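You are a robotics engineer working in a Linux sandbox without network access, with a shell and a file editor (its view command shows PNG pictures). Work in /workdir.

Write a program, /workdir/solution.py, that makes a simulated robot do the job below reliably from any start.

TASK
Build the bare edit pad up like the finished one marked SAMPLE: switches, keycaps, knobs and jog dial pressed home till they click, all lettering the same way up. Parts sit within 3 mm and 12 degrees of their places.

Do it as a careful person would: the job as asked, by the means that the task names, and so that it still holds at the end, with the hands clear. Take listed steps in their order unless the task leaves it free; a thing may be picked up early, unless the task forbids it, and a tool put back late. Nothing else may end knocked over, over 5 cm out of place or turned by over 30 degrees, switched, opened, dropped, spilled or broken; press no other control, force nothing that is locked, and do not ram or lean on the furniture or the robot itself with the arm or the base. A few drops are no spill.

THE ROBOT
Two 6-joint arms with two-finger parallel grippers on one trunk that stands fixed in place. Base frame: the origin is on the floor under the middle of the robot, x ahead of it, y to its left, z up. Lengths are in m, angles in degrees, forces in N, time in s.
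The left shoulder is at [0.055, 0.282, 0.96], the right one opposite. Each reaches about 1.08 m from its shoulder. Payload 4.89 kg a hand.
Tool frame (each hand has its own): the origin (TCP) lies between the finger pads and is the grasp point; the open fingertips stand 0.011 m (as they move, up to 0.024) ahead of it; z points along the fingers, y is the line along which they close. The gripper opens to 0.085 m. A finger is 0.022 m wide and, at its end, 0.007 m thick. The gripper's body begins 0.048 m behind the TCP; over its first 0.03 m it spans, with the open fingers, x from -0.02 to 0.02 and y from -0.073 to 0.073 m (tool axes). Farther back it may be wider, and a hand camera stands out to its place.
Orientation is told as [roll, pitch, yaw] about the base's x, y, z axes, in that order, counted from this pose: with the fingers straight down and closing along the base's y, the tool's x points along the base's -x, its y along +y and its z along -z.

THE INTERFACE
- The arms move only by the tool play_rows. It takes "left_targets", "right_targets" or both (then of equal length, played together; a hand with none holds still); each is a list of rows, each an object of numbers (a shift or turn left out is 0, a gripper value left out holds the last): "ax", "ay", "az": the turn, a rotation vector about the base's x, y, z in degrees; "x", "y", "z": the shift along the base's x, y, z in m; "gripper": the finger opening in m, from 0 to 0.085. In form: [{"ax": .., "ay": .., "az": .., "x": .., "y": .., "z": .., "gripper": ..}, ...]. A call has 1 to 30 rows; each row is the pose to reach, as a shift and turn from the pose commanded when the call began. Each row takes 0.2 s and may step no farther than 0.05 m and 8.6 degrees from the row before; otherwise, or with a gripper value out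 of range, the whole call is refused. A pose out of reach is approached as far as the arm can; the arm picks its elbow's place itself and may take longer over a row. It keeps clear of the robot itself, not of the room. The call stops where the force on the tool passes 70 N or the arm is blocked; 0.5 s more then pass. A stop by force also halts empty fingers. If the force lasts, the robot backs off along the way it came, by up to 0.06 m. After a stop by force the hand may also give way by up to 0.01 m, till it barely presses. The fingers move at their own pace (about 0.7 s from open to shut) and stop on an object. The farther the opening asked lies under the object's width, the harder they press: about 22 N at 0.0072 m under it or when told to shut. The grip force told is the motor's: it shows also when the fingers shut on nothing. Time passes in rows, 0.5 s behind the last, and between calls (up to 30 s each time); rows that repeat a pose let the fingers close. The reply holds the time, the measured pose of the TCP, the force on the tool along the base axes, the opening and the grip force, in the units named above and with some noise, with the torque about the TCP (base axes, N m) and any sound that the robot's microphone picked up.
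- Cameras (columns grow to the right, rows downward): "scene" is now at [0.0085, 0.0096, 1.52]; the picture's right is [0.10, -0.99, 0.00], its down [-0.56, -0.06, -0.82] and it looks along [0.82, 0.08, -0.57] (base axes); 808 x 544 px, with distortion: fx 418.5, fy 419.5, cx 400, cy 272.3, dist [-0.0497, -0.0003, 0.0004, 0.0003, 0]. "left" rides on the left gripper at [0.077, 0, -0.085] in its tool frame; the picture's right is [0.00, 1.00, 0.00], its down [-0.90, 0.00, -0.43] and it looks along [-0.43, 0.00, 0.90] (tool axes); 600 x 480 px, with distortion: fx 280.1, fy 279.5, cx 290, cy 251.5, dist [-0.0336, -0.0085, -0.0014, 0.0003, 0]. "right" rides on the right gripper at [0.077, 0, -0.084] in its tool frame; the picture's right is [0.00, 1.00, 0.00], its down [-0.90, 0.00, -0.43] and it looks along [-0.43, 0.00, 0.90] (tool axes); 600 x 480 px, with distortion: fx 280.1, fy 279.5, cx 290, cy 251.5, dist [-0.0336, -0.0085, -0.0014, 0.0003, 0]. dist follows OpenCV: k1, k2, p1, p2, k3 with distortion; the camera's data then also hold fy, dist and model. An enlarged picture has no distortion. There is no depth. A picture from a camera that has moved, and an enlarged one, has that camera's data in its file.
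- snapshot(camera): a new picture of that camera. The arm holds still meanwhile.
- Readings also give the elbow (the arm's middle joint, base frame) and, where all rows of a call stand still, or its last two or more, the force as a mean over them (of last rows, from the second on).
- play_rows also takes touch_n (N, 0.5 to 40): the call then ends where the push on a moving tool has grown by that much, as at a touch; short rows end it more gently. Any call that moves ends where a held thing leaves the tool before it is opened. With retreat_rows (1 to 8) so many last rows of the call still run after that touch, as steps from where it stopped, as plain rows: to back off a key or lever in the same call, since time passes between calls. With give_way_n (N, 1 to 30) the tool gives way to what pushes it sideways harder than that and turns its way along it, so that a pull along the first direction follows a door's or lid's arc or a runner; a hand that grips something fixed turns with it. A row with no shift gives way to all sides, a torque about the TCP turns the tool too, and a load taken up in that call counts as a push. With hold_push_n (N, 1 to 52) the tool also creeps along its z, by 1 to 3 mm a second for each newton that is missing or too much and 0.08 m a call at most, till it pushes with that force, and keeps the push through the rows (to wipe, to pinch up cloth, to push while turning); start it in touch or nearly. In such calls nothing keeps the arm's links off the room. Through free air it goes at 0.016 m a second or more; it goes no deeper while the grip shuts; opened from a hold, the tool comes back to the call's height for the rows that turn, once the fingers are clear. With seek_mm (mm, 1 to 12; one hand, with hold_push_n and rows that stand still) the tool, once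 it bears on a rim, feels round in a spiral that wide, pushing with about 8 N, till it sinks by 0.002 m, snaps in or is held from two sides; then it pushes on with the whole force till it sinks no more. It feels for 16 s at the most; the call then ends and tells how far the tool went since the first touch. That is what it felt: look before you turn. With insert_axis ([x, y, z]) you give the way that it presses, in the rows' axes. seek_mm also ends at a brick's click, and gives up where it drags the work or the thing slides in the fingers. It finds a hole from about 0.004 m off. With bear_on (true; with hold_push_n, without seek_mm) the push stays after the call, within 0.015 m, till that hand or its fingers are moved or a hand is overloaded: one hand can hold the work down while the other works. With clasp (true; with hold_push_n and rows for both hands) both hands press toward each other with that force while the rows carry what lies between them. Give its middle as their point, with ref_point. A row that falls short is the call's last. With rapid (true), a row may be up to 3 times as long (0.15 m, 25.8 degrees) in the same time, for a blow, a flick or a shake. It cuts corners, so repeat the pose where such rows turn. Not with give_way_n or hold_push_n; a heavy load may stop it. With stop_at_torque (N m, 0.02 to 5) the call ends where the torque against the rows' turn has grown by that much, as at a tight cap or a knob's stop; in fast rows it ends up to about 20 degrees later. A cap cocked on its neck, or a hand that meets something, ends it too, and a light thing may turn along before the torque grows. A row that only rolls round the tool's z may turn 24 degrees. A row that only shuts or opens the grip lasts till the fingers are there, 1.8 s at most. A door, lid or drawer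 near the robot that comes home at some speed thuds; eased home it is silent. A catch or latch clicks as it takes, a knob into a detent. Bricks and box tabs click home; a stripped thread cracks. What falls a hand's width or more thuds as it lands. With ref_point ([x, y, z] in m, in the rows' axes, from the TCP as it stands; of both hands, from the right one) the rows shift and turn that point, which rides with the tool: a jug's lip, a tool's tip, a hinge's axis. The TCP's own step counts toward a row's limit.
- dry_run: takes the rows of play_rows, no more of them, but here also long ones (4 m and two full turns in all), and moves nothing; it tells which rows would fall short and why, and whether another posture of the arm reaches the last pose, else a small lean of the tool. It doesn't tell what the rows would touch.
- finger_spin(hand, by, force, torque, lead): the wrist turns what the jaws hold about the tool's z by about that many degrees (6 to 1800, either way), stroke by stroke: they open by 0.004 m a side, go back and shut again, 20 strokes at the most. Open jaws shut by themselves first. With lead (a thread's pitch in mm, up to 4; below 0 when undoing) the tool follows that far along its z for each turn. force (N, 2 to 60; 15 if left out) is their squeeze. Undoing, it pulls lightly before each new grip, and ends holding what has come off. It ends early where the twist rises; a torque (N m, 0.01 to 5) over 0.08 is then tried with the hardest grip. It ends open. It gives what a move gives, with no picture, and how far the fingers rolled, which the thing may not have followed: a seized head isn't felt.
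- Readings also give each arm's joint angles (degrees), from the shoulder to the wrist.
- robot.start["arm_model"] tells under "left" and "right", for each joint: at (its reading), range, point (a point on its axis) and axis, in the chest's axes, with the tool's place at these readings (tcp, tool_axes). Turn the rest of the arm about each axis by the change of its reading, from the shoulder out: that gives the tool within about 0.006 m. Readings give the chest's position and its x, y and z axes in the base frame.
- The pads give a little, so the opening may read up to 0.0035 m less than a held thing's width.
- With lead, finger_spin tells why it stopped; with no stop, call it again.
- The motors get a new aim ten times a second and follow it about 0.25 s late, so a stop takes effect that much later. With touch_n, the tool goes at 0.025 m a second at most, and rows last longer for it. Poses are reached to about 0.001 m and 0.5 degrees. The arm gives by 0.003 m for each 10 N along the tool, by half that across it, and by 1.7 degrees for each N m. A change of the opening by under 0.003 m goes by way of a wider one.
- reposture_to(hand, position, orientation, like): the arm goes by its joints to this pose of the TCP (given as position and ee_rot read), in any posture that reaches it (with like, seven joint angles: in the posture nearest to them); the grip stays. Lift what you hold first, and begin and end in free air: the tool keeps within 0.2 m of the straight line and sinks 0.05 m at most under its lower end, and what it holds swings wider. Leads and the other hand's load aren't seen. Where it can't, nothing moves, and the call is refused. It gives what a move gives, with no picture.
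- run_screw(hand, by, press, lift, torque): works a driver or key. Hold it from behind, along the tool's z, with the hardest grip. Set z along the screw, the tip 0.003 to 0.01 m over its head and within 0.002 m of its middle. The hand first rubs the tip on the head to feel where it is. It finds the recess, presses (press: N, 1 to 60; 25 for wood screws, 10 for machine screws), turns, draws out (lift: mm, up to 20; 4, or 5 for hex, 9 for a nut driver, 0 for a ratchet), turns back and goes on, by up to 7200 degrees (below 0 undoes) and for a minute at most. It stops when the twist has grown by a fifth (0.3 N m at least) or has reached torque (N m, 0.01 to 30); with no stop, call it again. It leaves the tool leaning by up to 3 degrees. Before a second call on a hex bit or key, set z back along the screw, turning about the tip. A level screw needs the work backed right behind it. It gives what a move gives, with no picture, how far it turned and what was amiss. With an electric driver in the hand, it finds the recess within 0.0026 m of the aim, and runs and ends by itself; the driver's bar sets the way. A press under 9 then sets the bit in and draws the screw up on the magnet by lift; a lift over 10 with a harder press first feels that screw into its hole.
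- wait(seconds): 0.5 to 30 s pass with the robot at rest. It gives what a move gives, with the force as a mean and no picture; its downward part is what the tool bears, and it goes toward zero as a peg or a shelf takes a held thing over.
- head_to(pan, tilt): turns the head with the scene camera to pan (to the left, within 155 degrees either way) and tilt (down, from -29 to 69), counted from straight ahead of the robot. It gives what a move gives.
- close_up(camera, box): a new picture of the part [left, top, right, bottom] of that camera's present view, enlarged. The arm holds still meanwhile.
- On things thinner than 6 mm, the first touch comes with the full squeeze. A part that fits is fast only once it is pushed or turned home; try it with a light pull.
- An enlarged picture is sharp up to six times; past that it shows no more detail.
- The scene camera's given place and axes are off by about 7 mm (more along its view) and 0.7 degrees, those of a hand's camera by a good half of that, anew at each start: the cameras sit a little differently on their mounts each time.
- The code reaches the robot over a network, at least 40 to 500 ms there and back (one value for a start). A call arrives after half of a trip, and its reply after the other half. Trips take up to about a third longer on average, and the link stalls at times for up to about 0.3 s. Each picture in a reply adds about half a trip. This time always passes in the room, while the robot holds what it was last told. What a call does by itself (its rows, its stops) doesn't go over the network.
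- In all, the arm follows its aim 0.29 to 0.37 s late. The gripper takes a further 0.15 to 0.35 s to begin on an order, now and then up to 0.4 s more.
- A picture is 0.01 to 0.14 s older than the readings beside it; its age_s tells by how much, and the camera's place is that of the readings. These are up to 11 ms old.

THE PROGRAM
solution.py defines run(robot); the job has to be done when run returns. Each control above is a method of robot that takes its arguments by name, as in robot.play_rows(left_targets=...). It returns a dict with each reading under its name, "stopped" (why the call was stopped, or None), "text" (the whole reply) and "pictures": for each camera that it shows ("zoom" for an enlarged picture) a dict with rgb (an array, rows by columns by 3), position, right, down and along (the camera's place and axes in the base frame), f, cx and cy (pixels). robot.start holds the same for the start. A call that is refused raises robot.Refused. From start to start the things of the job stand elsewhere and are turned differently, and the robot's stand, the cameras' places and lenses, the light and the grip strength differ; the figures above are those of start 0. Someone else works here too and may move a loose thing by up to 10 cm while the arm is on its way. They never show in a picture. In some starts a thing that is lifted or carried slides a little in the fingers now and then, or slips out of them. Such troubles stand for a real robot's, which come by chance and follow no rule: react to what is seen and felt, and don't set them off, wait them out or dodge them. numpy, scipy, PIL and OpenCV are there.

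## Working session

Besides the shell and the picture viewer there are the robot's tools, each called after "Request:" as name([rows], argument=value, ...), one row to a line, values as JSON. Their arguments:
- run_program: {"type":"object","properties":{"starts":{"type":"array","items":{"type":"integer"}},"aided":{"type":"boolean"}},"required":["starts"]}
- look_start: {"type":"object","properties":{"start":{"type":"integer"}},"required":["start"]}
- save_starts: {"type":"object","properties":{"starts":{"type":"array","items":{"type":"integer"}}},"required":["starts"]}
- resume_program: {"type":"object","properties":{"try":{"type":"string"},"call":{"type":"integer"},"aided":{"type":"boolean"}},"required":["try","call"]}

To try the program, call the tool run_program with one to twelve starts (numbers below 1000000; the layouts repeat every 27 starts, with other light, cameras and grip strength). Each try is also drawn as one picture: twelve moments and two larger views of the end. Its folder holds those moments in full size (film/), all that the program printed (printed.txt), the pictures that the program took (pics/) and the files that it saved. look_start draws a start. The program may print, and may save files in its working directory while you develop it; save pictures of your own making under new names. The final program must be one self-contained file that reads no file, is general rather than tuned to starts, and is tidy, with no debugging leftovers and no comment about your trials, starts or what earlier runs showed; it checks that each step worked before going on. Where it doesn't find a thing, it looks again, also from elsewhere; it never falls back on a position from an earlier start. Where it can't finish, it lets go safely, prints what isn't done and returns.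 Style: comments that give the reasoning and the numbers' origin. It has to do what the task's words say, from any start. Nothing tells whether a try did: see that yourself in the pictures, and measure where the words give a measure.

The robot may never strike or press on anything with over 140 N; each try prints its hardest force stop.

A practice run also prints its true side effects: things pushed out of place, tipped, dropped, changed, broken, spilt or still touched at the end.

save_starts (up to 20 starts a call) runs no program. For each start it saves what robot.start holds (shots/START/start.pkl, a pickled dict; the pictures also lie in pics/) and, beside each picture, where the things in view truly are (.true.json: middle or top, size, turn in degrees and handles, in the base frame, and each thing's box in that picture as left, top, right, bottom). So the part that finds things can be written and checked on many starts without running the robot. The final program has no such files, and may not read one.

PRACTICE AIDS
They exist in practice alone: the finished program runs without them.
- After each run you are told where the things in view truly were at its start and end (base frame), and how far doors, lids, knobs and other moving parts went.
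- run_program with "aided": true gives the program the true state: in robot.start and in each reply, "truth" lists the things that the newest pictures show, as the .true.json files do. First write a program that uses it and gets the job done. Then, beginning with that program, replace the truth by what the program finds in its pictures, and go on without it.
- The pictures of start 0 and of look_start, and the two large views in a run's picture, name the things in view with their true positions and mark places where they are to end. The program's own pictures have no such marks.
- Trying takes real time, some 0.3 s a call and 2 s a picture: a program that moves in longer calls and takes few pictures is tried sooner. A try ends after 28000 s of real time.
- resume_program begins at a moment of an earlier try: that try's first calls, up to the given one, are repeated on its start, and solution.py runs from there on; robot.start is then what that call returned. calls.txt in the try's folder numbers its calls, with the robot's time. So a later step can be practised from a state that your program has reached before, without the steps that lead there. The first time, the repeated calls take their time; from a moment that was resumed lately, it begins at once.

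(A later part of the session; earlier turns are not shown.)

View /workdir/pics/ov0.png

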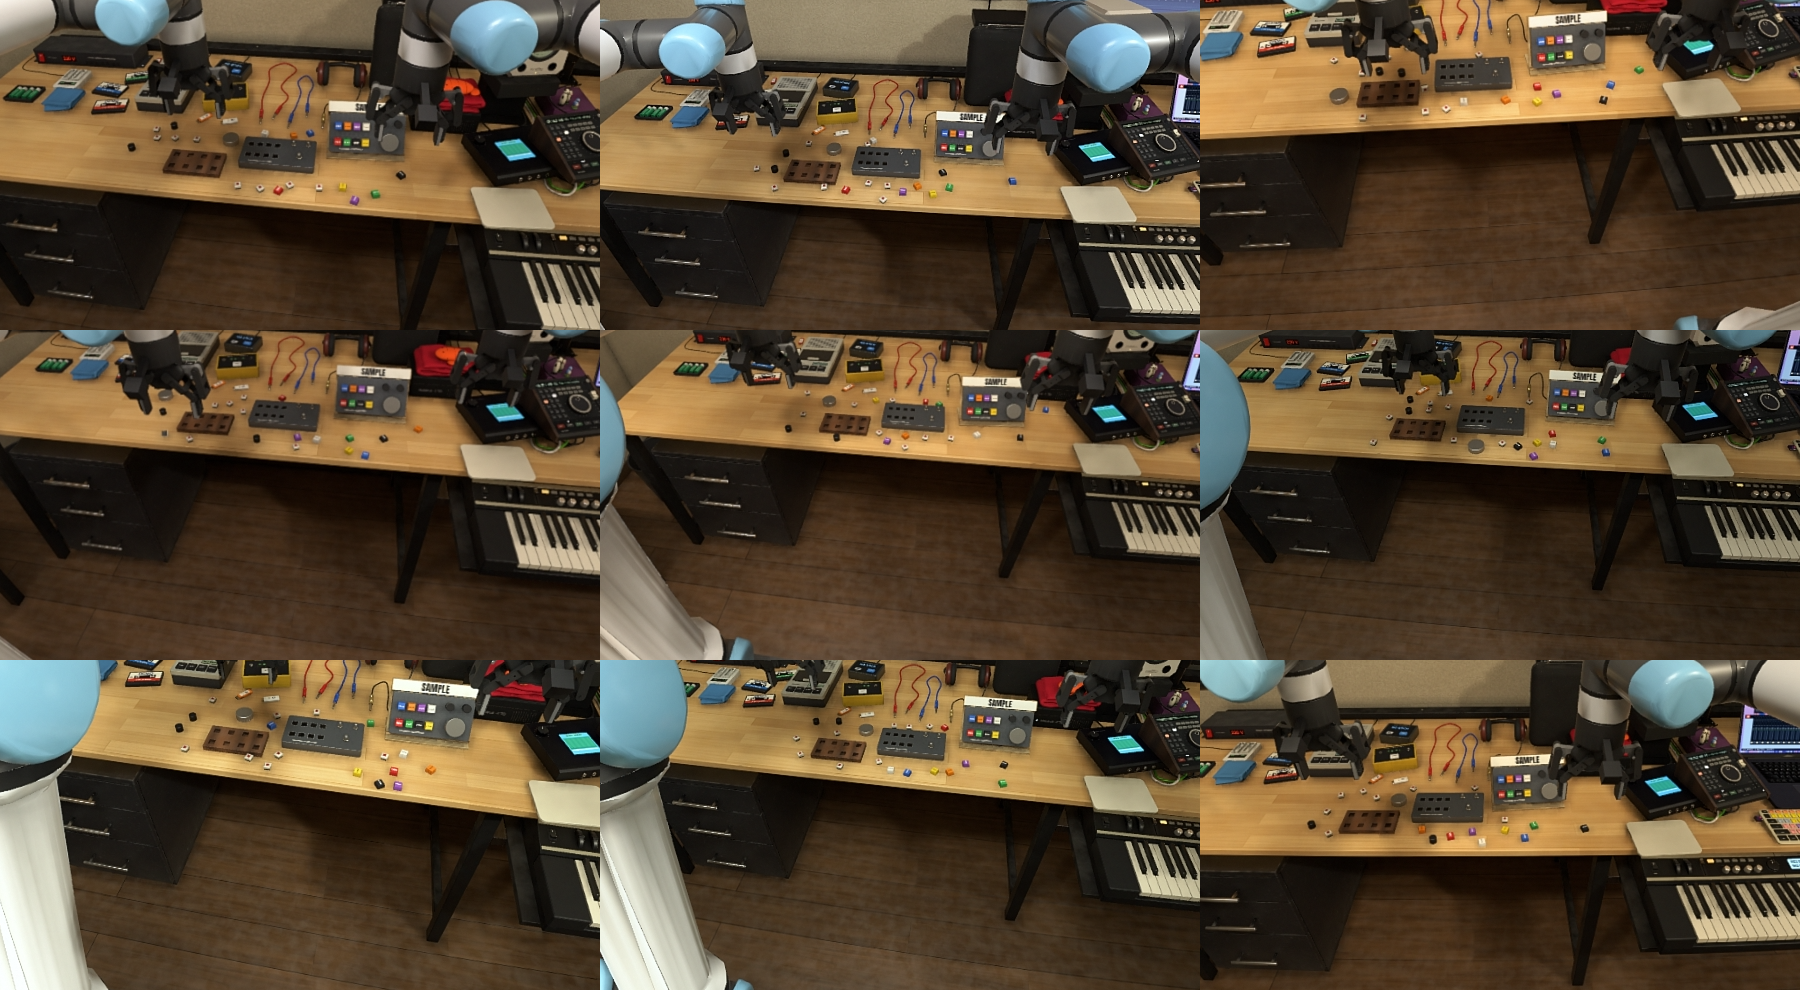

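View /workdir/pics/ov1.png

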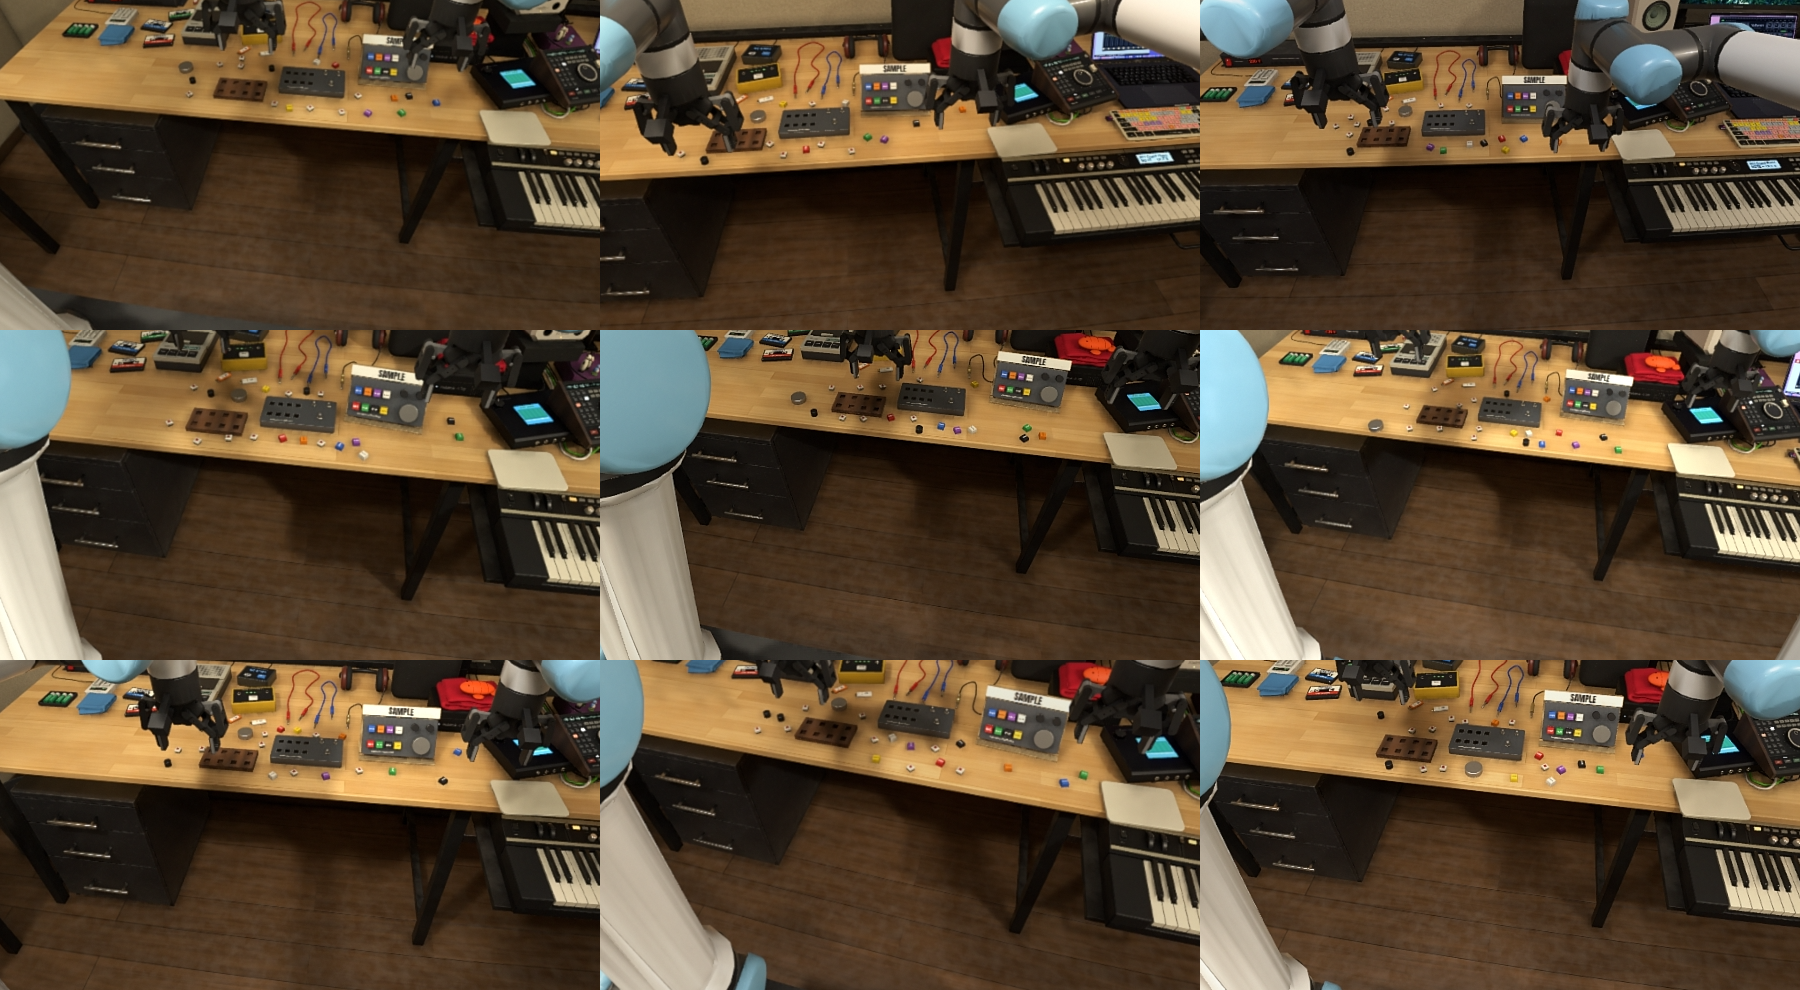

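View /workdir/pics/ov2.png

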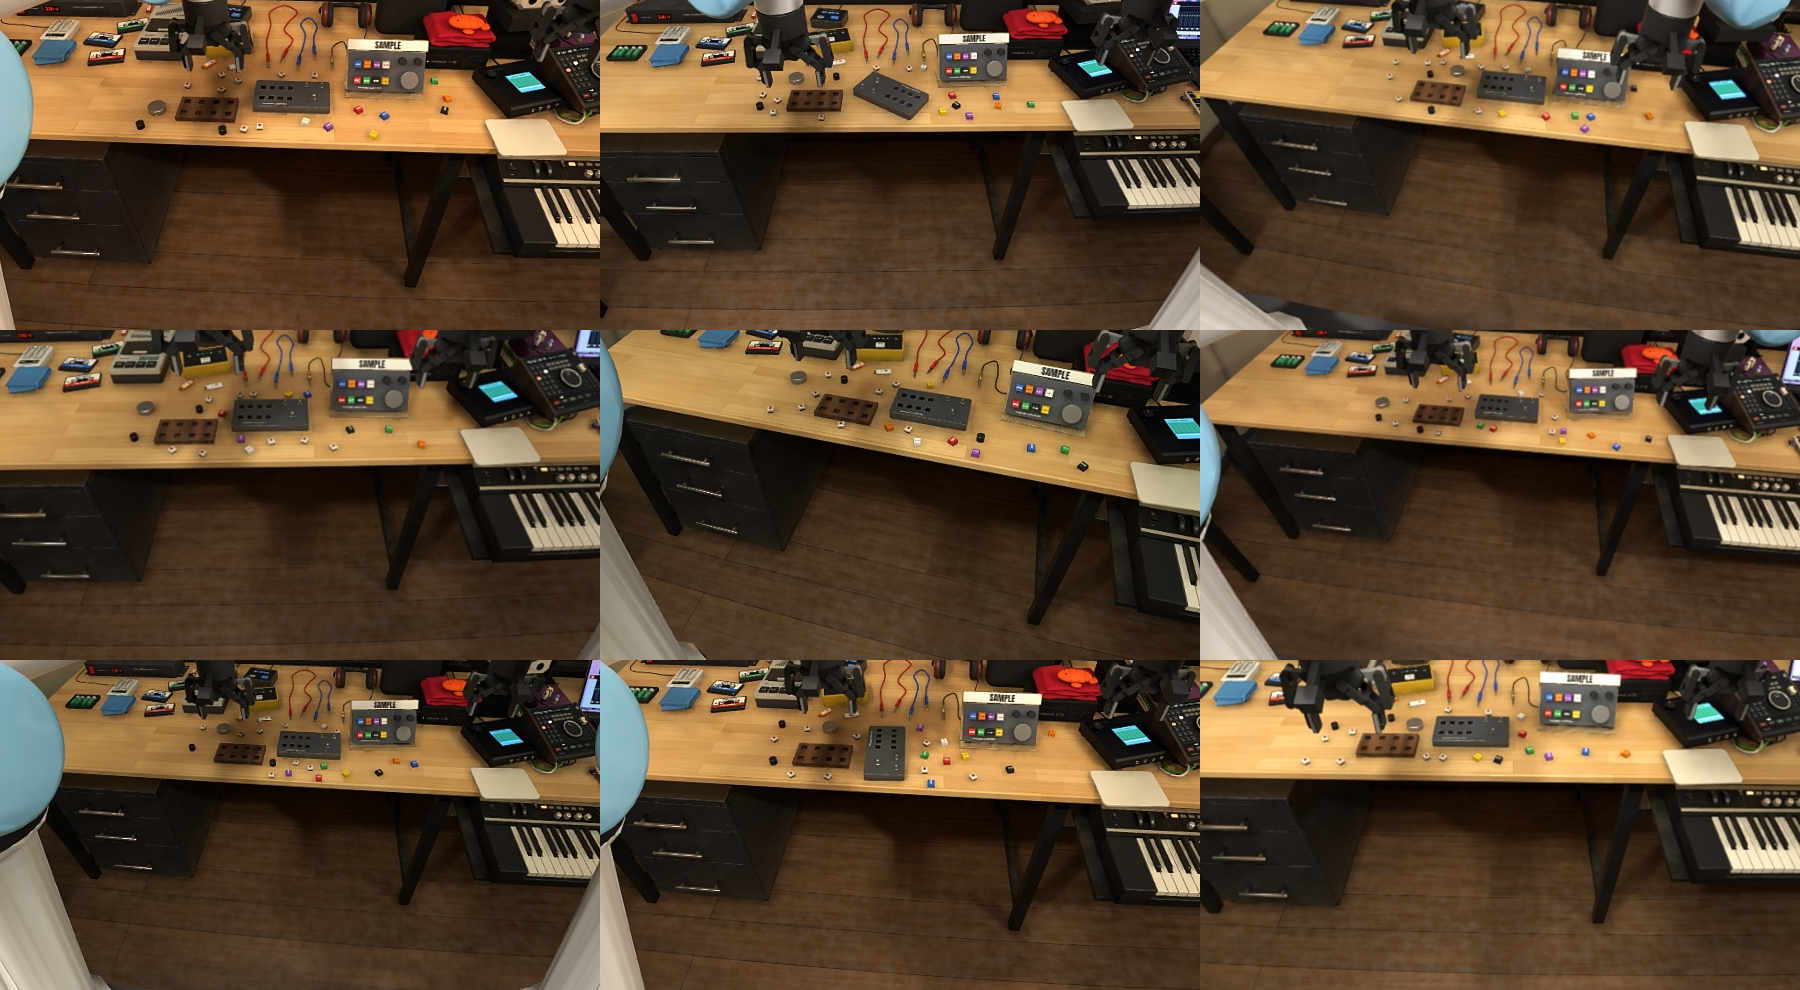

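```bash
cd /workdir; mkdir -p dev; cat > dev/base.py <<'EOF'
import numpy as np, cv2, pickle, os
from scipy.spatial.transform import Rotation as Rot
R0 = np.diag([-1., 1., -1.])
def rot_of(rpy): return Rot.from_euler('xyz', rpy, degrees=True).as_matrix() @ R0
def Rz(d): return Rot.from_euler('z', d, degrees=True).as_matrix()
class Arm:
    def __init__(s, robot, side):
        s.r = robot; s.side = side; s.last = robot.start
        s.p = np.array(robot.start[side+'_position'], float); s.R = rot_of(robot.start[side+'_ee_rot'])
    def get(s, k): return np.array(s.last[s.side+'_'+k])
    def go(s, p=None, R=None, grip=None, step=0.045, astep=8., hold=0, **kw):
        p = s.p if p is None else np.array(p, float); R = s.R if R is None else R
        while True:
            d = p - s.p; rv = Rot.from_matrix(R @ s.R.T).as_rotvec(degrees=True)
            n = max(1, int(np.ceil(max(np.linalg.norm(d)/step, np.linalg.norm(rv)/astep))))
            m = min(n, 30-hold)
            rows = []
            for i in list(range(1, m+1))+[m]*hold:
                row = dict(zip(('x','y','z','ax','ay','az'), map(float, np.r_[d, rv]*i/n)))
                if grip is not None: row['gripper'] = grip
                rows.append(row)
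            s.last = s.r.play_rows(**{s.side+'_targets': rows}, **kw)
            s.p = s.p + d*m/n; s.R = Rot.from_rotvec(rv*m/n, degrees=True).as_matrix() @ s.R
            if s.last['stopped'] or kw:
                s.p = s.get('position').astype(float)
                return s.last
            if m == n: return s.last
    def show(s, tag=''):
        print(tag, 'p', s.get('position'), 'rot', s.get('ee_rot'), 'F', s.get('force'), 'gap', s.get('finger_gap'), s.get('finger_force'), 'stop', s.last['stopped'], 't', s.last['clock'])
def project(c, P):
    d = np.asarray(P, float) - c['position']
    x = d @ c['right'] / (d @ c['along']); y = d @ c['down'] / (d @ c['along'])
    k = c.get('dist'); 
    if k is not None:
        r2 = x*x+y*y; g = 1+k[0]*r2+k[1]*r2*r2
        x, y = x*g+2*k[2]*x*y+k[3]*(r2+2*x*x), y*g+k[2]*(r2+2*y*y)+2*k[3]*x*y
    return np.stack([c['cx']+c['f']*x, c['cy']+c.get('fy', c['f'])*y], -1)
def zoom(robot, cam, c, P, w, h=None):
    h = h or w*0.8
    u, v = project(c, P)
    r = robot.close_up(camera=cam, box=[float(u-w/2), float(v-h/2), float(u+w/2), float(v+h/2)])
    return r
EOF
cat dev/base.py > solution.py; cat >> solution.py <<'EOF'
def run(robot):
    print(os.getcwd(), os.listdir('.'), dir(robot))
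    print(robot.start.keys())
    for t in robot.start.get('truth', []): print(t)
    L = Arm(robot, 'left'); R = Arm(robot, 'right')
    L.go([0.795, 0.15, 0.90]); print(L.last['text']); print(L.last.keys(), L.last['pictures'].keys())
    r = robot.snapshot(camera='left'); c = r['pictures']['left']; print(r['text'])
    for t in r.get('truth', []): print(t)
    r = zoom(robot, 'left', c, [0.795, 0.15, 0.80], 320); print(r['text']); print({k: (v if k != 'rgb' else v.shape) for k, v in r['pictures']['zoom'].items()})
    r = zoom(robot, 'left', c, [0.795, 0.18, 0.80], 100); print({k: (v if k != 'rgb' else v.shape) for k, v in r['pictures']['zoom'].items()})
    r = zoom(robot, 'left', c, [0.795, 0.09, 0.80], 140, 140); print({k: (v if k != 'rgb' else v.shape) for k, v in r['pictures']['zoom'].items()})
    for P in ([0.684, 0.231, 0.787], [0.68, 0.155, 0.787], [0.835, 0.30, 0.787], [0.78, 0.53, 0.787], [0.76,0.35,0.79]):
        L.go([P[0], P[1], 0.85])
        c = robot.snapshot(camera='left')['pictures']['left']
        r = zoom(robot, 'left', c, P, 120)
        print(P)
        for t in r.get('truth', []): print(t)
    L.go([0.6, 0.4, 1.0])
    R.go([0.80, -0.04, 0.95])
    c = robot.snapshot(camera='right')['pictures']['right']
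    r = zoom(robot, 'right', c, [0.86, -0.04, 0.82], 320)
    for t in r.get('truth', []): print(t)
    zoom(robot, 'right', c, [0.86, -0.01, 0.82], 150)
    zoom(robot, 'right', c, [0.86, -0.10, 0.82], 150)
EOF
```

```text
(no output)
```

Request:
run_program(starts=[0], aided=true)

```text
start 0: the program ran to its end; ended at 21 s after 26 calls; force stops 0; side effects: none; picture: runs/003_start0/film.png
truly, at the start (base frame, m): bare edit pad middle [0.795, 0.15, 0.798], turned -90.0 degrees; key switch middle [0.829, 0.489, 0.787], turned -5.0 degrees; rec keycap middle [0.679, 0.133, 0.786], turned 155.0 degrees; key switch middle [0.835, 0.379, 0.787], turned 89.0 degrees; play keycap middle [0.693, -0.094, 0.786], turned 108.0 degrees; key switch middle [0.699, 0.108, 0.787], turned 127.0 degrees; stop keycap middle [0.762, -0.159, 0.786], turned 39.0 degrees; key switch middle [0.684, 0.231, 0.787], turned -164.0 degrees; loop keycap middle [0.706, -0.017, 0.786], turned -3.0 degrees; key switch middle [0.865, 0.505, 0.787], turned -91.0 degrees; undo keycap middle [0.897, 0.077, 0.786], turned -148.0 degrees; key switch middle [0.834, 0.44, 0.787], turned -120.0 degrees; mark keycap middle [0.882, 0.121, 0.786], turned -71.0 degrees; key switch middle [0.698, 0.038, 0.787], turned -173.0 degrees; solo keycap middle [0.669, -0.046, 0.786], turned 162.0 degrees; key switch middle [0.68, 0.176, 0.787], turned 45.0 degrees
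truly, at the end (base frame, m): bare edit pad middle [0.795, 0.15, 0.798], turned -90.0 degrees; key switch middle [0.829, 0.489, 0.787], turned -5.0 degrees; rec keycap middle [0.679, 0.133, 0.786], turned 155.0 degrees; key switch middle [0.835, 0.379, 0.787], turned 89.0 degrees; play keycap middle [0.693, -0.094, 0.786], turned 108.0 degrees; key switch middle [0.699, 0.108, 0.787], turned 127.0 degrees; stop keycap middle [0.762, -0.159, 0.786], turned 39.0 degrees; key switch middle [0.684, 0.231, 0.787], turned -164.0 degrees; loop keycap middle [0.706, -0.017, 0.786], turned -3.0 degrees; key switch middle [0.865, 0.505, 0.787], turned -91.0 degrees; undo keycap middle [0.897, 0.077, 0.786], turned -148.0 degrees; key switch middle [0.834, 0.44, 0.787], turned -120.0 degrees; mark keycap middle [0.882, 0.121, 0.786], turned -71.0 degrees; key switch middle [0.698, 0.038, 0.787], turned -173.0 degrees; solo keycap middle [0.669, -0.046, 0.786], turned 162.0 degrees; key switch middle [0.68, 0.176, 0.787], turned 45.0 degrees
.046, 0.786], 'size': [0.018, 0.018, 0.012], 'yaw': 162.0, 'tilt': 0, 'foot_top_z': [0.78, 0.791]}
{'name': 'key switch', 'centre': [0.68, 0.176, 0.787], 'size': [0.016, 0.016, 0.015], 'yaw': 45.0, 'tilt': 0, 'foot_top_z': [0.78, 0.795]}
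{'name': 'bare edit pad', 'centre': [0.795, 0.15, 0.798], 'size': [0.19, 0.1, 0.036], 'yaw': -90.0, 'tilt': 0, 'foot_top_z': [0.78, 0.816]}
{'name': 'key switch', 'centre': [0.829, 0.489, 0.787], 'size': [0.016, 0.016, 0.015], 'yaw': -5.0, 'tilt': 0, 'foot_top_z': [0.78, 0.795]}
{'name': 'rec keycap', 'centre': [0.679, 0.133, 0.786], 'size': [0.018, 0.018, 0.012], 'yaw': 155.0, 'tilt': 0, 'foot_top_z': [0.78, 0.791]}
{'name': 'key switch', 'centre': [0.835, 0.379, 0.787], 'size': [0.016, 0.016, 0.015], 'yaw': 89.0, 'tilt': 0, 'foot_top_z': [0.78, 0.795]}
{'name': 'play keycap', 'centre': [0.693, -0.094, 0.786], 'size': [0.018, 0.018, 0.012], 'yaw': 108.0, 'tilt': 0, 'foot_top_z': [0.78, 0.791]}
{'name': 'key switch', 'centre': [0.699, 0.108, 0.787], 'size': [0.016, 0.016, 0.015], 'yaw': 127.0, 'tilt': 0, 'foot_top_z': [0.78, 0.795]}
{'name': 'stop keycap', 'centre': [0.762, -0.159, 0.786], 'size': [0.018, 0.018, 0.012], 'yaw': 39.0, 'tilt': 0, 'foot_top_z': [0.78, 0.791]}
{'name': 'key switch', 'centre': [0.684, 0.231, 0.787], 'size': [0.016, 0.016, 0.015], 'yaw': -164.0, 'tilt': 0, 'foot_top_z': [0.78, 0.795]}
{'name': 'loop keycap', 'centre': [0.706, -0.017, 0.786], 'size': [0.018, 0.018, 0.012], 'yaw': -3.0, 'tilt': 0, 'foot_top_z': [0.78, 0.791]}
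{'name': 'key switch', 'centre': [0.865, 0.505, 0.787], 'size': [0.016, 0.016, 0.015], 'yaw': -91.0, 'tilt': 0, 'foot_top_z': [0.78, 0.795]}
{'name': 'undo keycap', 'centre': [0.897, 0.077, 0.786], 'size': [0.018, 0.018, 0.012], 'yaw': -148.0, 'tilt': 0, 'foot_top_z': [0.78, 0.791]}
{'name': 'key switch', 'centre': [0.834, 0.44, 0.787], 'size': [0.016, 0.016, 0.015], 'yaw': -120.0, 'tilt': 0, 'foot_top_z': [0.78, 0.795]}
{'name': 'mark keycap', 'centre': [0.882, 0.121, 0.786], 'size': [0.018, 0.018, 0.012], 'yaw': -71.0, 'tilt': 0, 'foot_top_z': [0.78, 0.791]}
{'name': 'key switch', 'centre': [0.698, 0.038, 0.787], 'size': [0.016, 0.016, 0.015], 'yaw': -173.0, 'tilt': 0, 'foot_top_z': [0.78, 0.795]}
{'name': 'solo keycap', 'centre': [0.669, -0.046, 0.786], 'size': [0.018, 0.018, 0.012], 'yaw': 162.0, 'tilt': 0, 'foot_top_z': [0.78, 0.791]}
{'name': 'key switch', 'centre': [0.68, 0.176, 0.787], 'size': [0.016, 0.016, 0.015], 'yaw': 45.0, 'tilt': 0, 'foot_top_z': [0.78, 0.795]}
```

```bash
cd /workdir; ls -R runs/003_start0; grep -v "^{'name': '\(key switch\|.* keycap\)" runs/003_start0/printed.txt | cut -c1-600; cat runs/003_start0/calls.txt | cut -c1-200
```

```text
runs/003_start0:
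calls.txt
film
film.png
pics
printed.txt
solution.py

runs/003_start0/film:
00_0s.png
01_0s.png
02_5s.png
03_5s.png
04_5s.png
05_12s.png
06_12s.png
07_19s.png
08_19s.png
09_19s.png
10_21s.png
11_21s.png

runs/003_start0/pics:
000_left.json
000_left.png
000_right.json
000_right.png
000_scene.json
000_scene.png
002_left.json
002_left.png
003_zoom.json
003_zoom.png
004_zoom.json
004_zoom.png
005_zoom.json
005_zoom.png
008_left.json
008_left.png
009_zoom.json
009_zoom.png
011_left.json
011_left.png
012_zoom.json
012_zoom.png
014_left.json
014_left.png
015_zoom.json
015_zoom.png
018_left.json
018_left.png
019_zoom.json
019_zoom.png
021_left.json
021_left.png
022_zoom.json
022_zoom.png
026_right.json
026_right.png
027_zoom.json
027_zoom.png
028_zoom.json
028_zoom.png
029_zoom.json
029_zoom.png
/workdir/runs/003_start0 ['.link', 'solution.py', 'printed.txt', 'pics'] ['Refused', '__class__', '__delattr__', '__dict__', '__dir__', '__doc__', '__eq__', '__firstlineno__', '__format__', '__ge__', '__getattr__', '__getattribute__', '__getstate__', '__gt__', '__hash__', '__init__', '__init_subclass__', '__le__', '__lt__', '__module__', '__ne__', '__new__', '__reduce__', '__reduce_ex__', '__repr__', '__setattr__', '__sizeof__', '__static_attributes__', '__str__', '__subclasshook__', '__weakref__', '_answer', '_n', 'start']
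dict_keys(['stopped', 'text', 'clock', 'left_position', 'left_ee_rot', 'left_force', 'left_moment', 'left_finger_gap', 'left_finger_force', 'left_joint angles', 'left_elbow', 'right_position', 'right_ee_rot', 'right_force', 'right_moment', 'right_finger_gap', 'right_finger_force', 'right_joint angles', 'right_elbow', 'chest position', 'chest axes', 'head pan, tilt', 'truth', 'pictures', 'arm_model'])
{'name': 'bare edit pad', 'centre': [0.795, 0.15, 0.798], 'size': [0.19, 0.1, 0.036], 'yaw': -90.0, 'tilt': 0, 'foot_top_z': [0.78, 0.816]}
clock: 2.2
left_position: [0.793, 0.1525, 0.902]
left_ee_rot: [0.1, 0.1, 0.0]
left_force: [-0.1, -0.5, 0.9]
left_moment: [0.01, -0.04, -0.02]
left_finger_gap: 0.085
left_finger_force: 0.0
left_joint angles: [10.2, 44.2, 0.0, 63.7, 107.8, 90.0, 10.2]
left_elbow: [0.3513, 0.3614, 1.2668]
right_position: [0.5492, -0.1108, 1.0832]
right_ee_rot: [0.1, -0.1, 0.0]
right_force: [-0.6, 0.2, -0.3]
right_moment: [-0.01, -0.03, -0.06]
right_finger_gap: 0.0852
right_finger_force: 0.0
right_joint angles: [18.9, 10.1, 0.0, 87.7, 97.9, 90.0, 18.9]
right_elbow: [0.1297, -0.3887, 1.3797]
left joints allow a turn about the tool's z of: [180.0, -160.0]
chest position: [-0.0001, -0.0001, 0.9599]
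chest axes: [[1.0, -0.0001, 0.0001], [0.0001, 1.0, 0.0], [-0.0001, 0.0, 1.0]]
head pan, tilt: [5.8, 34.5]
dict_keys(['stopped', 'text', 'clock', 'left_position', 'left_ee_rot', 'left_force', 'left_moment', 'left_finger_gap', 'left_finger_force', 'left_joint angles', 'left_elbow', 'right_position', 'right_ee_rot', 'right_force', 'right_moment', 'right_finger_gap', 'right_finger_force', 'right_joint angles', 'right_elbow', "left joints allow a turn about the tool's z of", 'chest position', 'chest axes', 'head pan, tilt', 'truth', 'pictures']) dict_keys([])
taken
{'name': 'bare edit pad', 'centre': [0.795, 0.15, 0.798], 'size': [0.19, 0.1, 0.036], 'yaw': -90.0, 'tilt': 0, 'foot_top_z': [0.78, 0.816]}
1.82 times; it has an f, cx and cy of its own
{'position': array([0.7162, 0.1527, 0.9852]), 'right': array([ 1.6e-03,  1.0e+00, -8.0e-04]), 'down': array([ 0.9025, -0.0011,  0.4305]), 'along': array([ 0.4305, -0.0014, -0.9025]), 'f': 510.9, 'cx': 307.2, 'cy': 261.2, 'age_s': 0.021, 'rgb': (479, 600, 3)}
{'position': array([0.7163, 0.1528, 0.9853]), 'right': array([ 1.5e-03,  1.0e+00, -9.0e-04]), 'down': array([ 0.9024, -0.001 ,  0.4308]), 'along': array([ 0.4308, -0.0015, -0.9024]), 'f': 1666.8, 'cx': 72.1, 'cy': 310.3, 'age_s': 0.021, 'rgb': (479, 600, 3)}
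{'position': array([0.7163, 0.1528, 0.9853]), 'right': array([ 1.5e-03,  1.0e+00, -9.0e-04]), 'down': array([ 0.9023, -0.001 ,  0.4309]), 'along': array([ 0.4309, -0.0014, -0.9023]), 'f': 942.0, 'cx': 596.5, 'cy': 279.1, 'age_s': 0.015, 'rgb': (479, 600, 3)}
[0.684, 0.231, 0.787]
{'name': 'bare edit pad', 'centre': [0.795, 0.15, 0.798], 'size': [0.19, 0.1, 0.036], 'yaw': -90.0, 'tilt': 0, 'foot_top_z': [0.78, 0.816]}
[0.68, 0.155, 0.787]
{'name': 'bare edit pad', 'centre': [0.795, 0.15, 0.798], 'size': [0.19, 0.1, 0.036], 'yaw': -90.0, 'tilt': 0, 'foot_top_z': [0.78, 0.816]}
[0.835, 0.3, 0.787]
{'name': 'bare edit pad', 'centre': [0.795, 0.15, 0.798], 'size': [0.19, 0.1, 0.036], 'yaw': -90.0, 'tilt': 0, 'foot_top_z': [0.78, 0.816]}
[0.78, 0.53, 0.787]
{'name': 'bare edit pad', 'centre': [0.795, 0.15, 0.798], 'size': [0.19, 0.1, 0.036], 'yaw': -90.0, 'tilt': 0, 'foot_top_z': [0.78, 0.816]}
[0.76, 0.35, 0.79]
{'name': 'bare edit pad', 'centre': [0.795, 0.15, 0.798], 'size': [0.19, 0.1, 0.036], 'yaw': -90.0, 'tilt': 0, 'foot_top_z': [0.78, 0.816]}
{'name': 'bare edit pad', 'centre': [0.795, 0.15, 0.798], 'size': [0.19, 0.1, 0.036], 'yaw': -90.0, 'tilt': 0, 'foot_top_z': [0.78, 0.816]}
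1 2.2 s play_rows
2 2.4 s snapshot
3 2.7 s close_up
4 3.0 s close_up
5 3.4 s close_up
6 5.3 s play_rows
7 5.5 s snapshot
8 5.8 s close_up
9 7.1 s play_rows
10 7.3 s snapshot
11 7.6 s close_up
12 9.6 s play_rows
13 9.7 s snapshot
14 10.0 s close_up
15 12.2 s play_rows
16 12.4 s snapshot
17 12.7 s close_up
18 14.6 s play_rows
19 14.8 s snapshot
20 15.1 s close_up
21 17.0 s play_rows
22 19.3 s play_rows
23 19.5 s snapshot
24 19.8 s close_up
25 20.1 s close_up
26 20.4 s close_up
```

View /workdir/runs/003_start0/film.png

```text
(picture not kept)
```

```bash
cd /workdir; cat > dev/mont.py <<'EOF'
import sys
from PIL import Image, ImageDraw
out=sys.argv[1]; cols=int(sys.argv[2]); sc=float(sys.argv[3]); fs=sys.argv[4:]
ims=[Image.open(f).convert('RGB') for f in fs]
w=int(max(i.width for i in ims)*sc); h=int(max(i.height for i in ims)*sc)
W=Image.new('RGB',(w*cols,h*((len(ims)+cols-1)//cols)))
for k,(im,f) in enumerate(zip(ims,fs)):
    im=im.resize((int(im.width*sc),int(im.height*sc)),Image.LANCZOS)
    ImageDraw.Draw(im).text((2,2),f.split('/')[-1][:-4],fill=(0,255,255))
    W.paste(im,((k%cols)*w,(k//cols)*h))
W.save('/workdir/pics/'+out)
EOF
cd runs/003_start0/pics; python3 /workdir/dev/mont.py a.png 3 1 002_left.png 003_zoom.png 004_zoom.png 005_zoom.png 009_zoom.png 012_zoom.png;  python3 /workdir/dev/mont.py b.png 3 1 015_zoom.png 018_left.png 021_left.png 027_zoom.png 028_zoom.png 029_zoom.png
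```

```text
(no output)
```

View /workdir/pics/a.png

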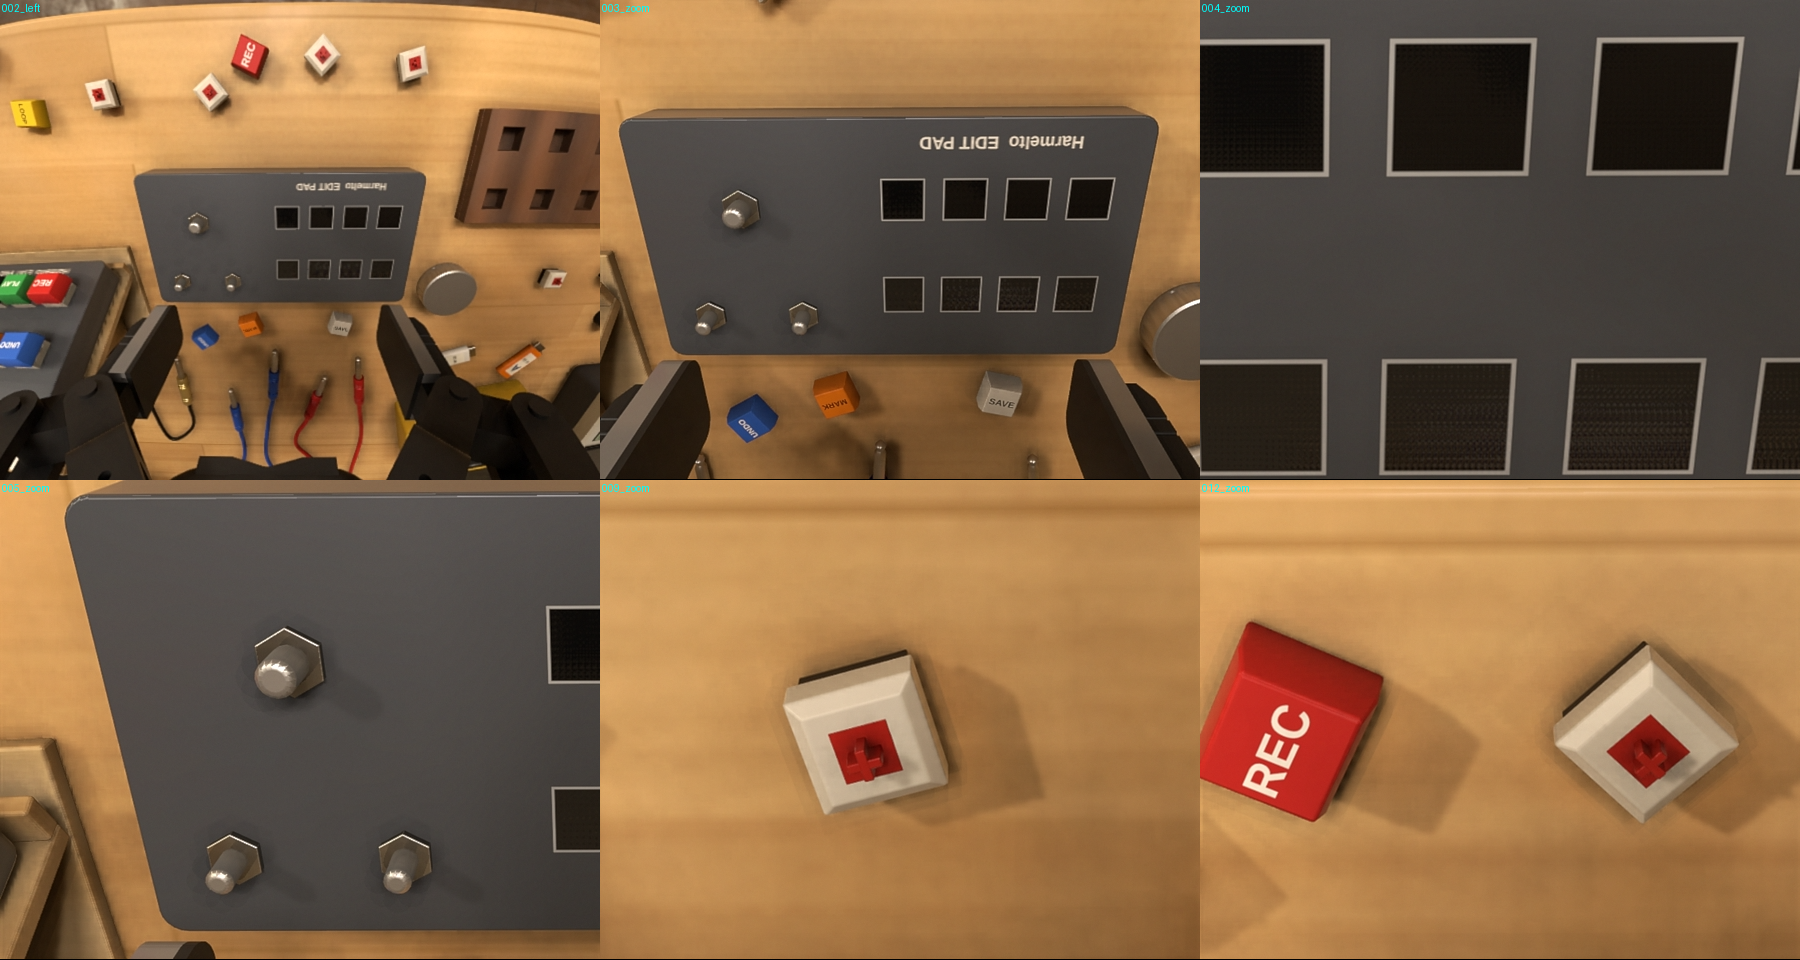

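View /workdir/pics/b.png

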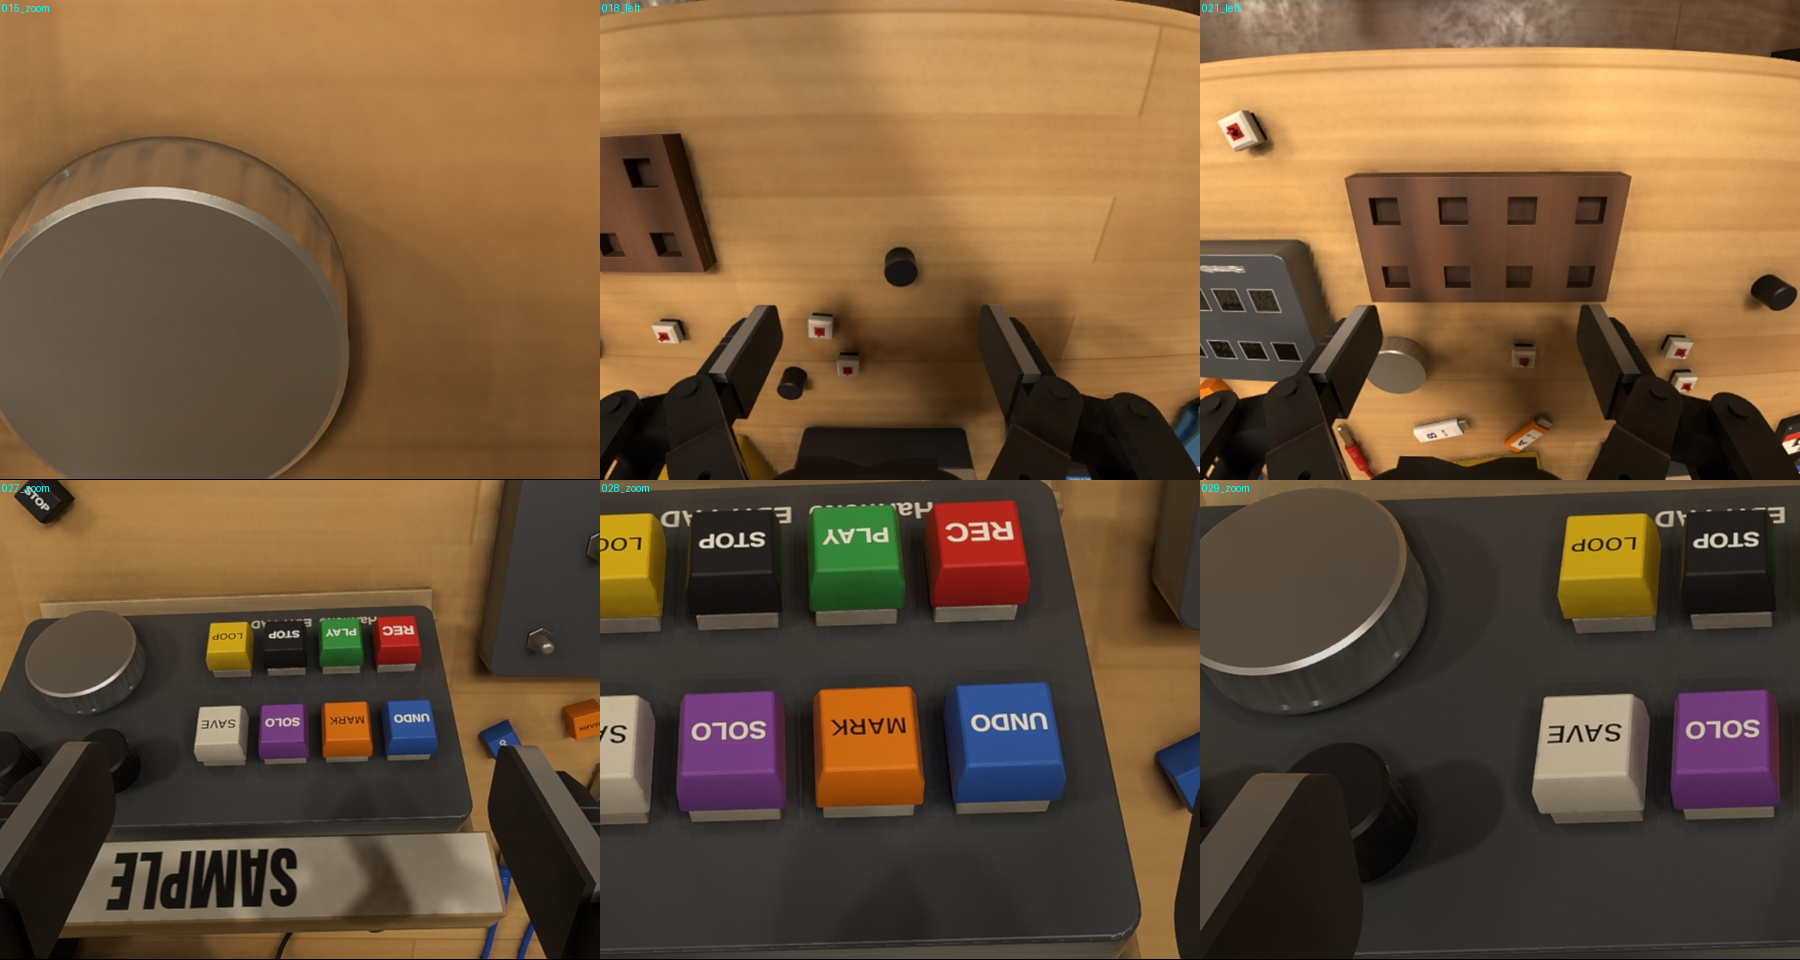

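```bash
cd /workdir; cat > dev/reach.py <<'EOF'
import json,pickle,numpy as np
for s in range(27):
    d=pickle.load(open(f'shots/{s}/start.pkl','rb'))
    T={}
    for c in ['scene','left','right']:
        for t in json.load(open(f'shots/{s}/pics/000_{c}.true.json'))['things']:
            T[(t['name'],tuple(t['centre']))]=t
    ch=np.array(d['chest position'])
    aL=ch+d['arm_model']['left']['point'][0]; aR=ch+d['arm_model']['right']['point'][0]
    pad=[t for t in T.values() if 'pad' in t['name']][0]
    dist=lambda t:(round(float(np.linalg.norm((t['centre']-aL)[:2])),3),round(float(np.linalg.norm((t['centre']-aR)[:2])),3))
    far=[(t['name'][:4],t['centre'][:2],dist(t)) for t in T.values() if min(dist(t))>0.91]
    C=np.array([t['centre'] for t in T.values()])-pad['centre']
    print(s,ch[2],pad['centre'][:2],dist(pad),'f',d['pictures']['left']['f'],d['pictures']['scene']['f'],d['pictures']['scene']['position'][2],C.min(0)[:2].round(2),C.max(0)[:2].round(2),far)
EOF
python3 dev/reach.py
```

```text
0 0.9599 [0.795, 0.15] (0.783, 0.93) f 280.1 418.5 1.52 [-0.13 -0.31] [0.1  0.36] []
1 0.9602 [0.795, 0.1] (0.802, 0.9) f 280.1 369.3 1.5236 [-0.13 -0.35] [0.08 0.37] []
2 0.9599 [0.795, 0.0] (0.847, 0.847) f 280.1 425.6 1.5052 [-0.12 -0.43] [0.09 0.37] [('key ', [0.878, -0.018], (0.928, 0.911))]
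3 0.96 [0.895, 0.2] (0.863, 1.04) f 280.1 411.0 1.5114 [-0.13 -0.37] [0.09 0.32] [('rec ', [0.984, 0.224], (0.945, 1.126)), ('key ', [0.976, 0.522], (0.922, 1.314)), ('key ', [0.974, 0.338], (0.918, 1.187))]
4 0.9599 [0.845, 0.05] (0.868, 0.915) f 280.1 361.5 1.5101 [-0.13 -0.42] [0.09 0.37] [('rec ', [0.935, 0.017], (0.963, 0.978)), ('play', [0.925, -0.027], (0.974, 0.95))]
5 0.9602 [0.845, 0.1] (0.847, 0.941) f 280.1 381.6 1.5103 [-0.13 -0.32] [0.11 0.32] [('key ', [0.947, -0.007], (0.984, 0.978)), ('mark', [0.957, 0.118], (0.946, 1.046))]
6 0.96 [0.795, 0.1] (0.802, 0.9) f 280.1 442.9 1.5059 [-0.13 -0.26] [0.1  0.32] []
7 0.96 [0.845, 0.1] (0.848, 0.942) f 280.1 385.1 1.5087 [-0.12 -0.26] [0.1  0.34] [('key ', [0.941, 0.058], (0.953, 1.002)), ('rec ', [0.943, 0.012], (0.973, 0.983)), ('key ', [0.929, 0.12], (0.919, 1.023))]
8 0.96 [0.845, 0.15] (0.83, 0.97) f 280.1 400.4 1.5219 [-0.11 -0.36] [0.09 0.34] [('key ', [0.937, 0.084], (0.939, 1.011))]
9 0.96 [0.795, 0.05] (0.823, 0.872) f 280.1 360.1 1.5058 [-0.11 -0.36] [0.09 0.35] [('rec ', [0.889, -0.015], (0.936, 0.923))]
10 0.9599 [0.895, 0.15] (0.878, 1.011) f 280.1 411.1 1.5184 [-0.12 -0.42] [0.1  0.34] [('loop', [0.997, 0.254], (0.952, 1.154)), ('undo', [0.984, -0.245], (1.139, 0.941)), ('key ', [0.99, 0.168], (0.964, 1.1)), ('save', [0.986, 0.069], (0.99, 1.047))]
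11 0.9601 [0.895, 0.1] (0.894, 0.984) f 280.1 367.6 1.5175 [-0.12 -0.31] [0.1  0.37] [('key ', [0.992, 0.151], (0.97, 1.093)), ('key ', [0.98, 0.329], (0.924, 1.186)), ('key ', [0.989, 0.058], (0.997, 1.045))]
12 0.9599 [0.795, 0.1] (0.802, 0.9) f 280.1 414.1 1.5061 [-0.12 -0.41] [0.1  0.32] []
13 0.96 [0.845, 0.05] (0.868, 0.915) f 280.1 380.5 1.5054 [-0.11 -0.3 ] [0.1 0.3] [('key ', [0.939, 0.096], (0.937, 1.019)), ('loop', [0.943, -0.073], (1.011, 0.949))]
14 0.9601 [0.895, 0.1] (0.894, 0.984) f 280.1 365.6 1.5111 [-0.13 -0.32] [0.1  0.33] [('mark', [0.991, -0.01], (1.025, 1.017)), ('key ', [0.981, 0.37], (0.922, 1.213))]
15 0.9601 [0.895, 0.1] (0.894, 0.984) f 280.1 425.3 1.513 [-0.09 -0.41] [0.1  0.36] [('rec ', [0.996, 0.189], (0.964, 1.117)), ('key ', [0.978, 0.084], (0.978, 1.047)), ('loop', [0.997, 0.14], (0.978, 1.092)), ('key ', [0.974, 0.42], (0.914, 1.242)), ('mark', [0.981, 0.008], (1.009, 1.016)), ('key ', [0.965, 0.231], (0.925, 1.115))]
16 0.96 [0.846, 0.189] (0.819, 0.994) f 280.1 420.3 1.5041 [-0.17 -0.42] [0.   0.39] []
17 0.9601 [0.795, 0.15] (0.783, 0.93) f 280.1 409.5 1.5064 [-0.12 -0.4 ] [0.1  0.21] []
18 0.96 [0.845, 0.05] (0.868, 0.915) f 280.1 440.5 1.5106 [-0.12 -0.4 ] [0.1  0.28] [('key ', [0.942, -0.006], (0.979, 0.974)), ('key ', [0.942, 0.083], (0.944, 1.015))]
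19 0.9599 [0.862, 0.0] (0.905, 0.905) f 280.1 409.1 1.5122 [-0.08 -0.38] [0.13 0.38] [('key ', [0.995, 0.043], (1.008, 1.043)), ('key ', [0.991, -0.056], (1.046, 1.0))]
20 0.9598 [0.795, 0.1] (0.802, 0.9) f 280.1 376.8 1.507 [-0.12 -0.38] [0.09 0.38] []
21 0.9601 [0.795, 0.05] (0.823, 0.872) f 280.1 413.6 1.5065 [-0.12 -0.36] [0.09 0.23] [('loop', [0.883, 0.004], (0.922, 0.926))]
22 0.96 [0.845, 0.15] (0.83, 0.97) f 280.1 444.1 1.5077 [-0.12 -0.36] [0.1  0.39] [('loop', [0.949, 0.172], (0.923, 1.068))]
23 0.96 [0.895, 0.1] (0.894, 0.984) f 280.1 369.5 1.5089 [-0.13 -0.41] [0.09 0.33] [('key ', [0.988, -0.002], (1.019, 1.018))]
24 0.9601 [0.845, 0.05] (0.868, 0.915) f 280.1 362.2 1.5091 [-0.13 -0.31] [0.1  0.35] [('key ', [0.945, 0.136], (0.929, 1.045)), ('save', [0.948, 0.008], (0.979, 0.986))]
25 0.96 [0.814, 0.095] (0.821, 0.913) f 280.1 424.0 1.508 [-0.1  -0.45] [0.12 0.31] [('solo', [0.93, 0.01], (0.962, 0.971))]
26 0.9599 [0.895, 0.1] (0.894, 0.984) f 280.1 455.6 1.5085 [-0.11 -0.38] [0.1  0.39] [('key ', [0.994, 0.171], (0.967, 1.105)), ('rec ', [0.896, -0.029], (0.949, 0.923)), ('key ', [0.982, 0.061], (0.989, 1.04))]
```

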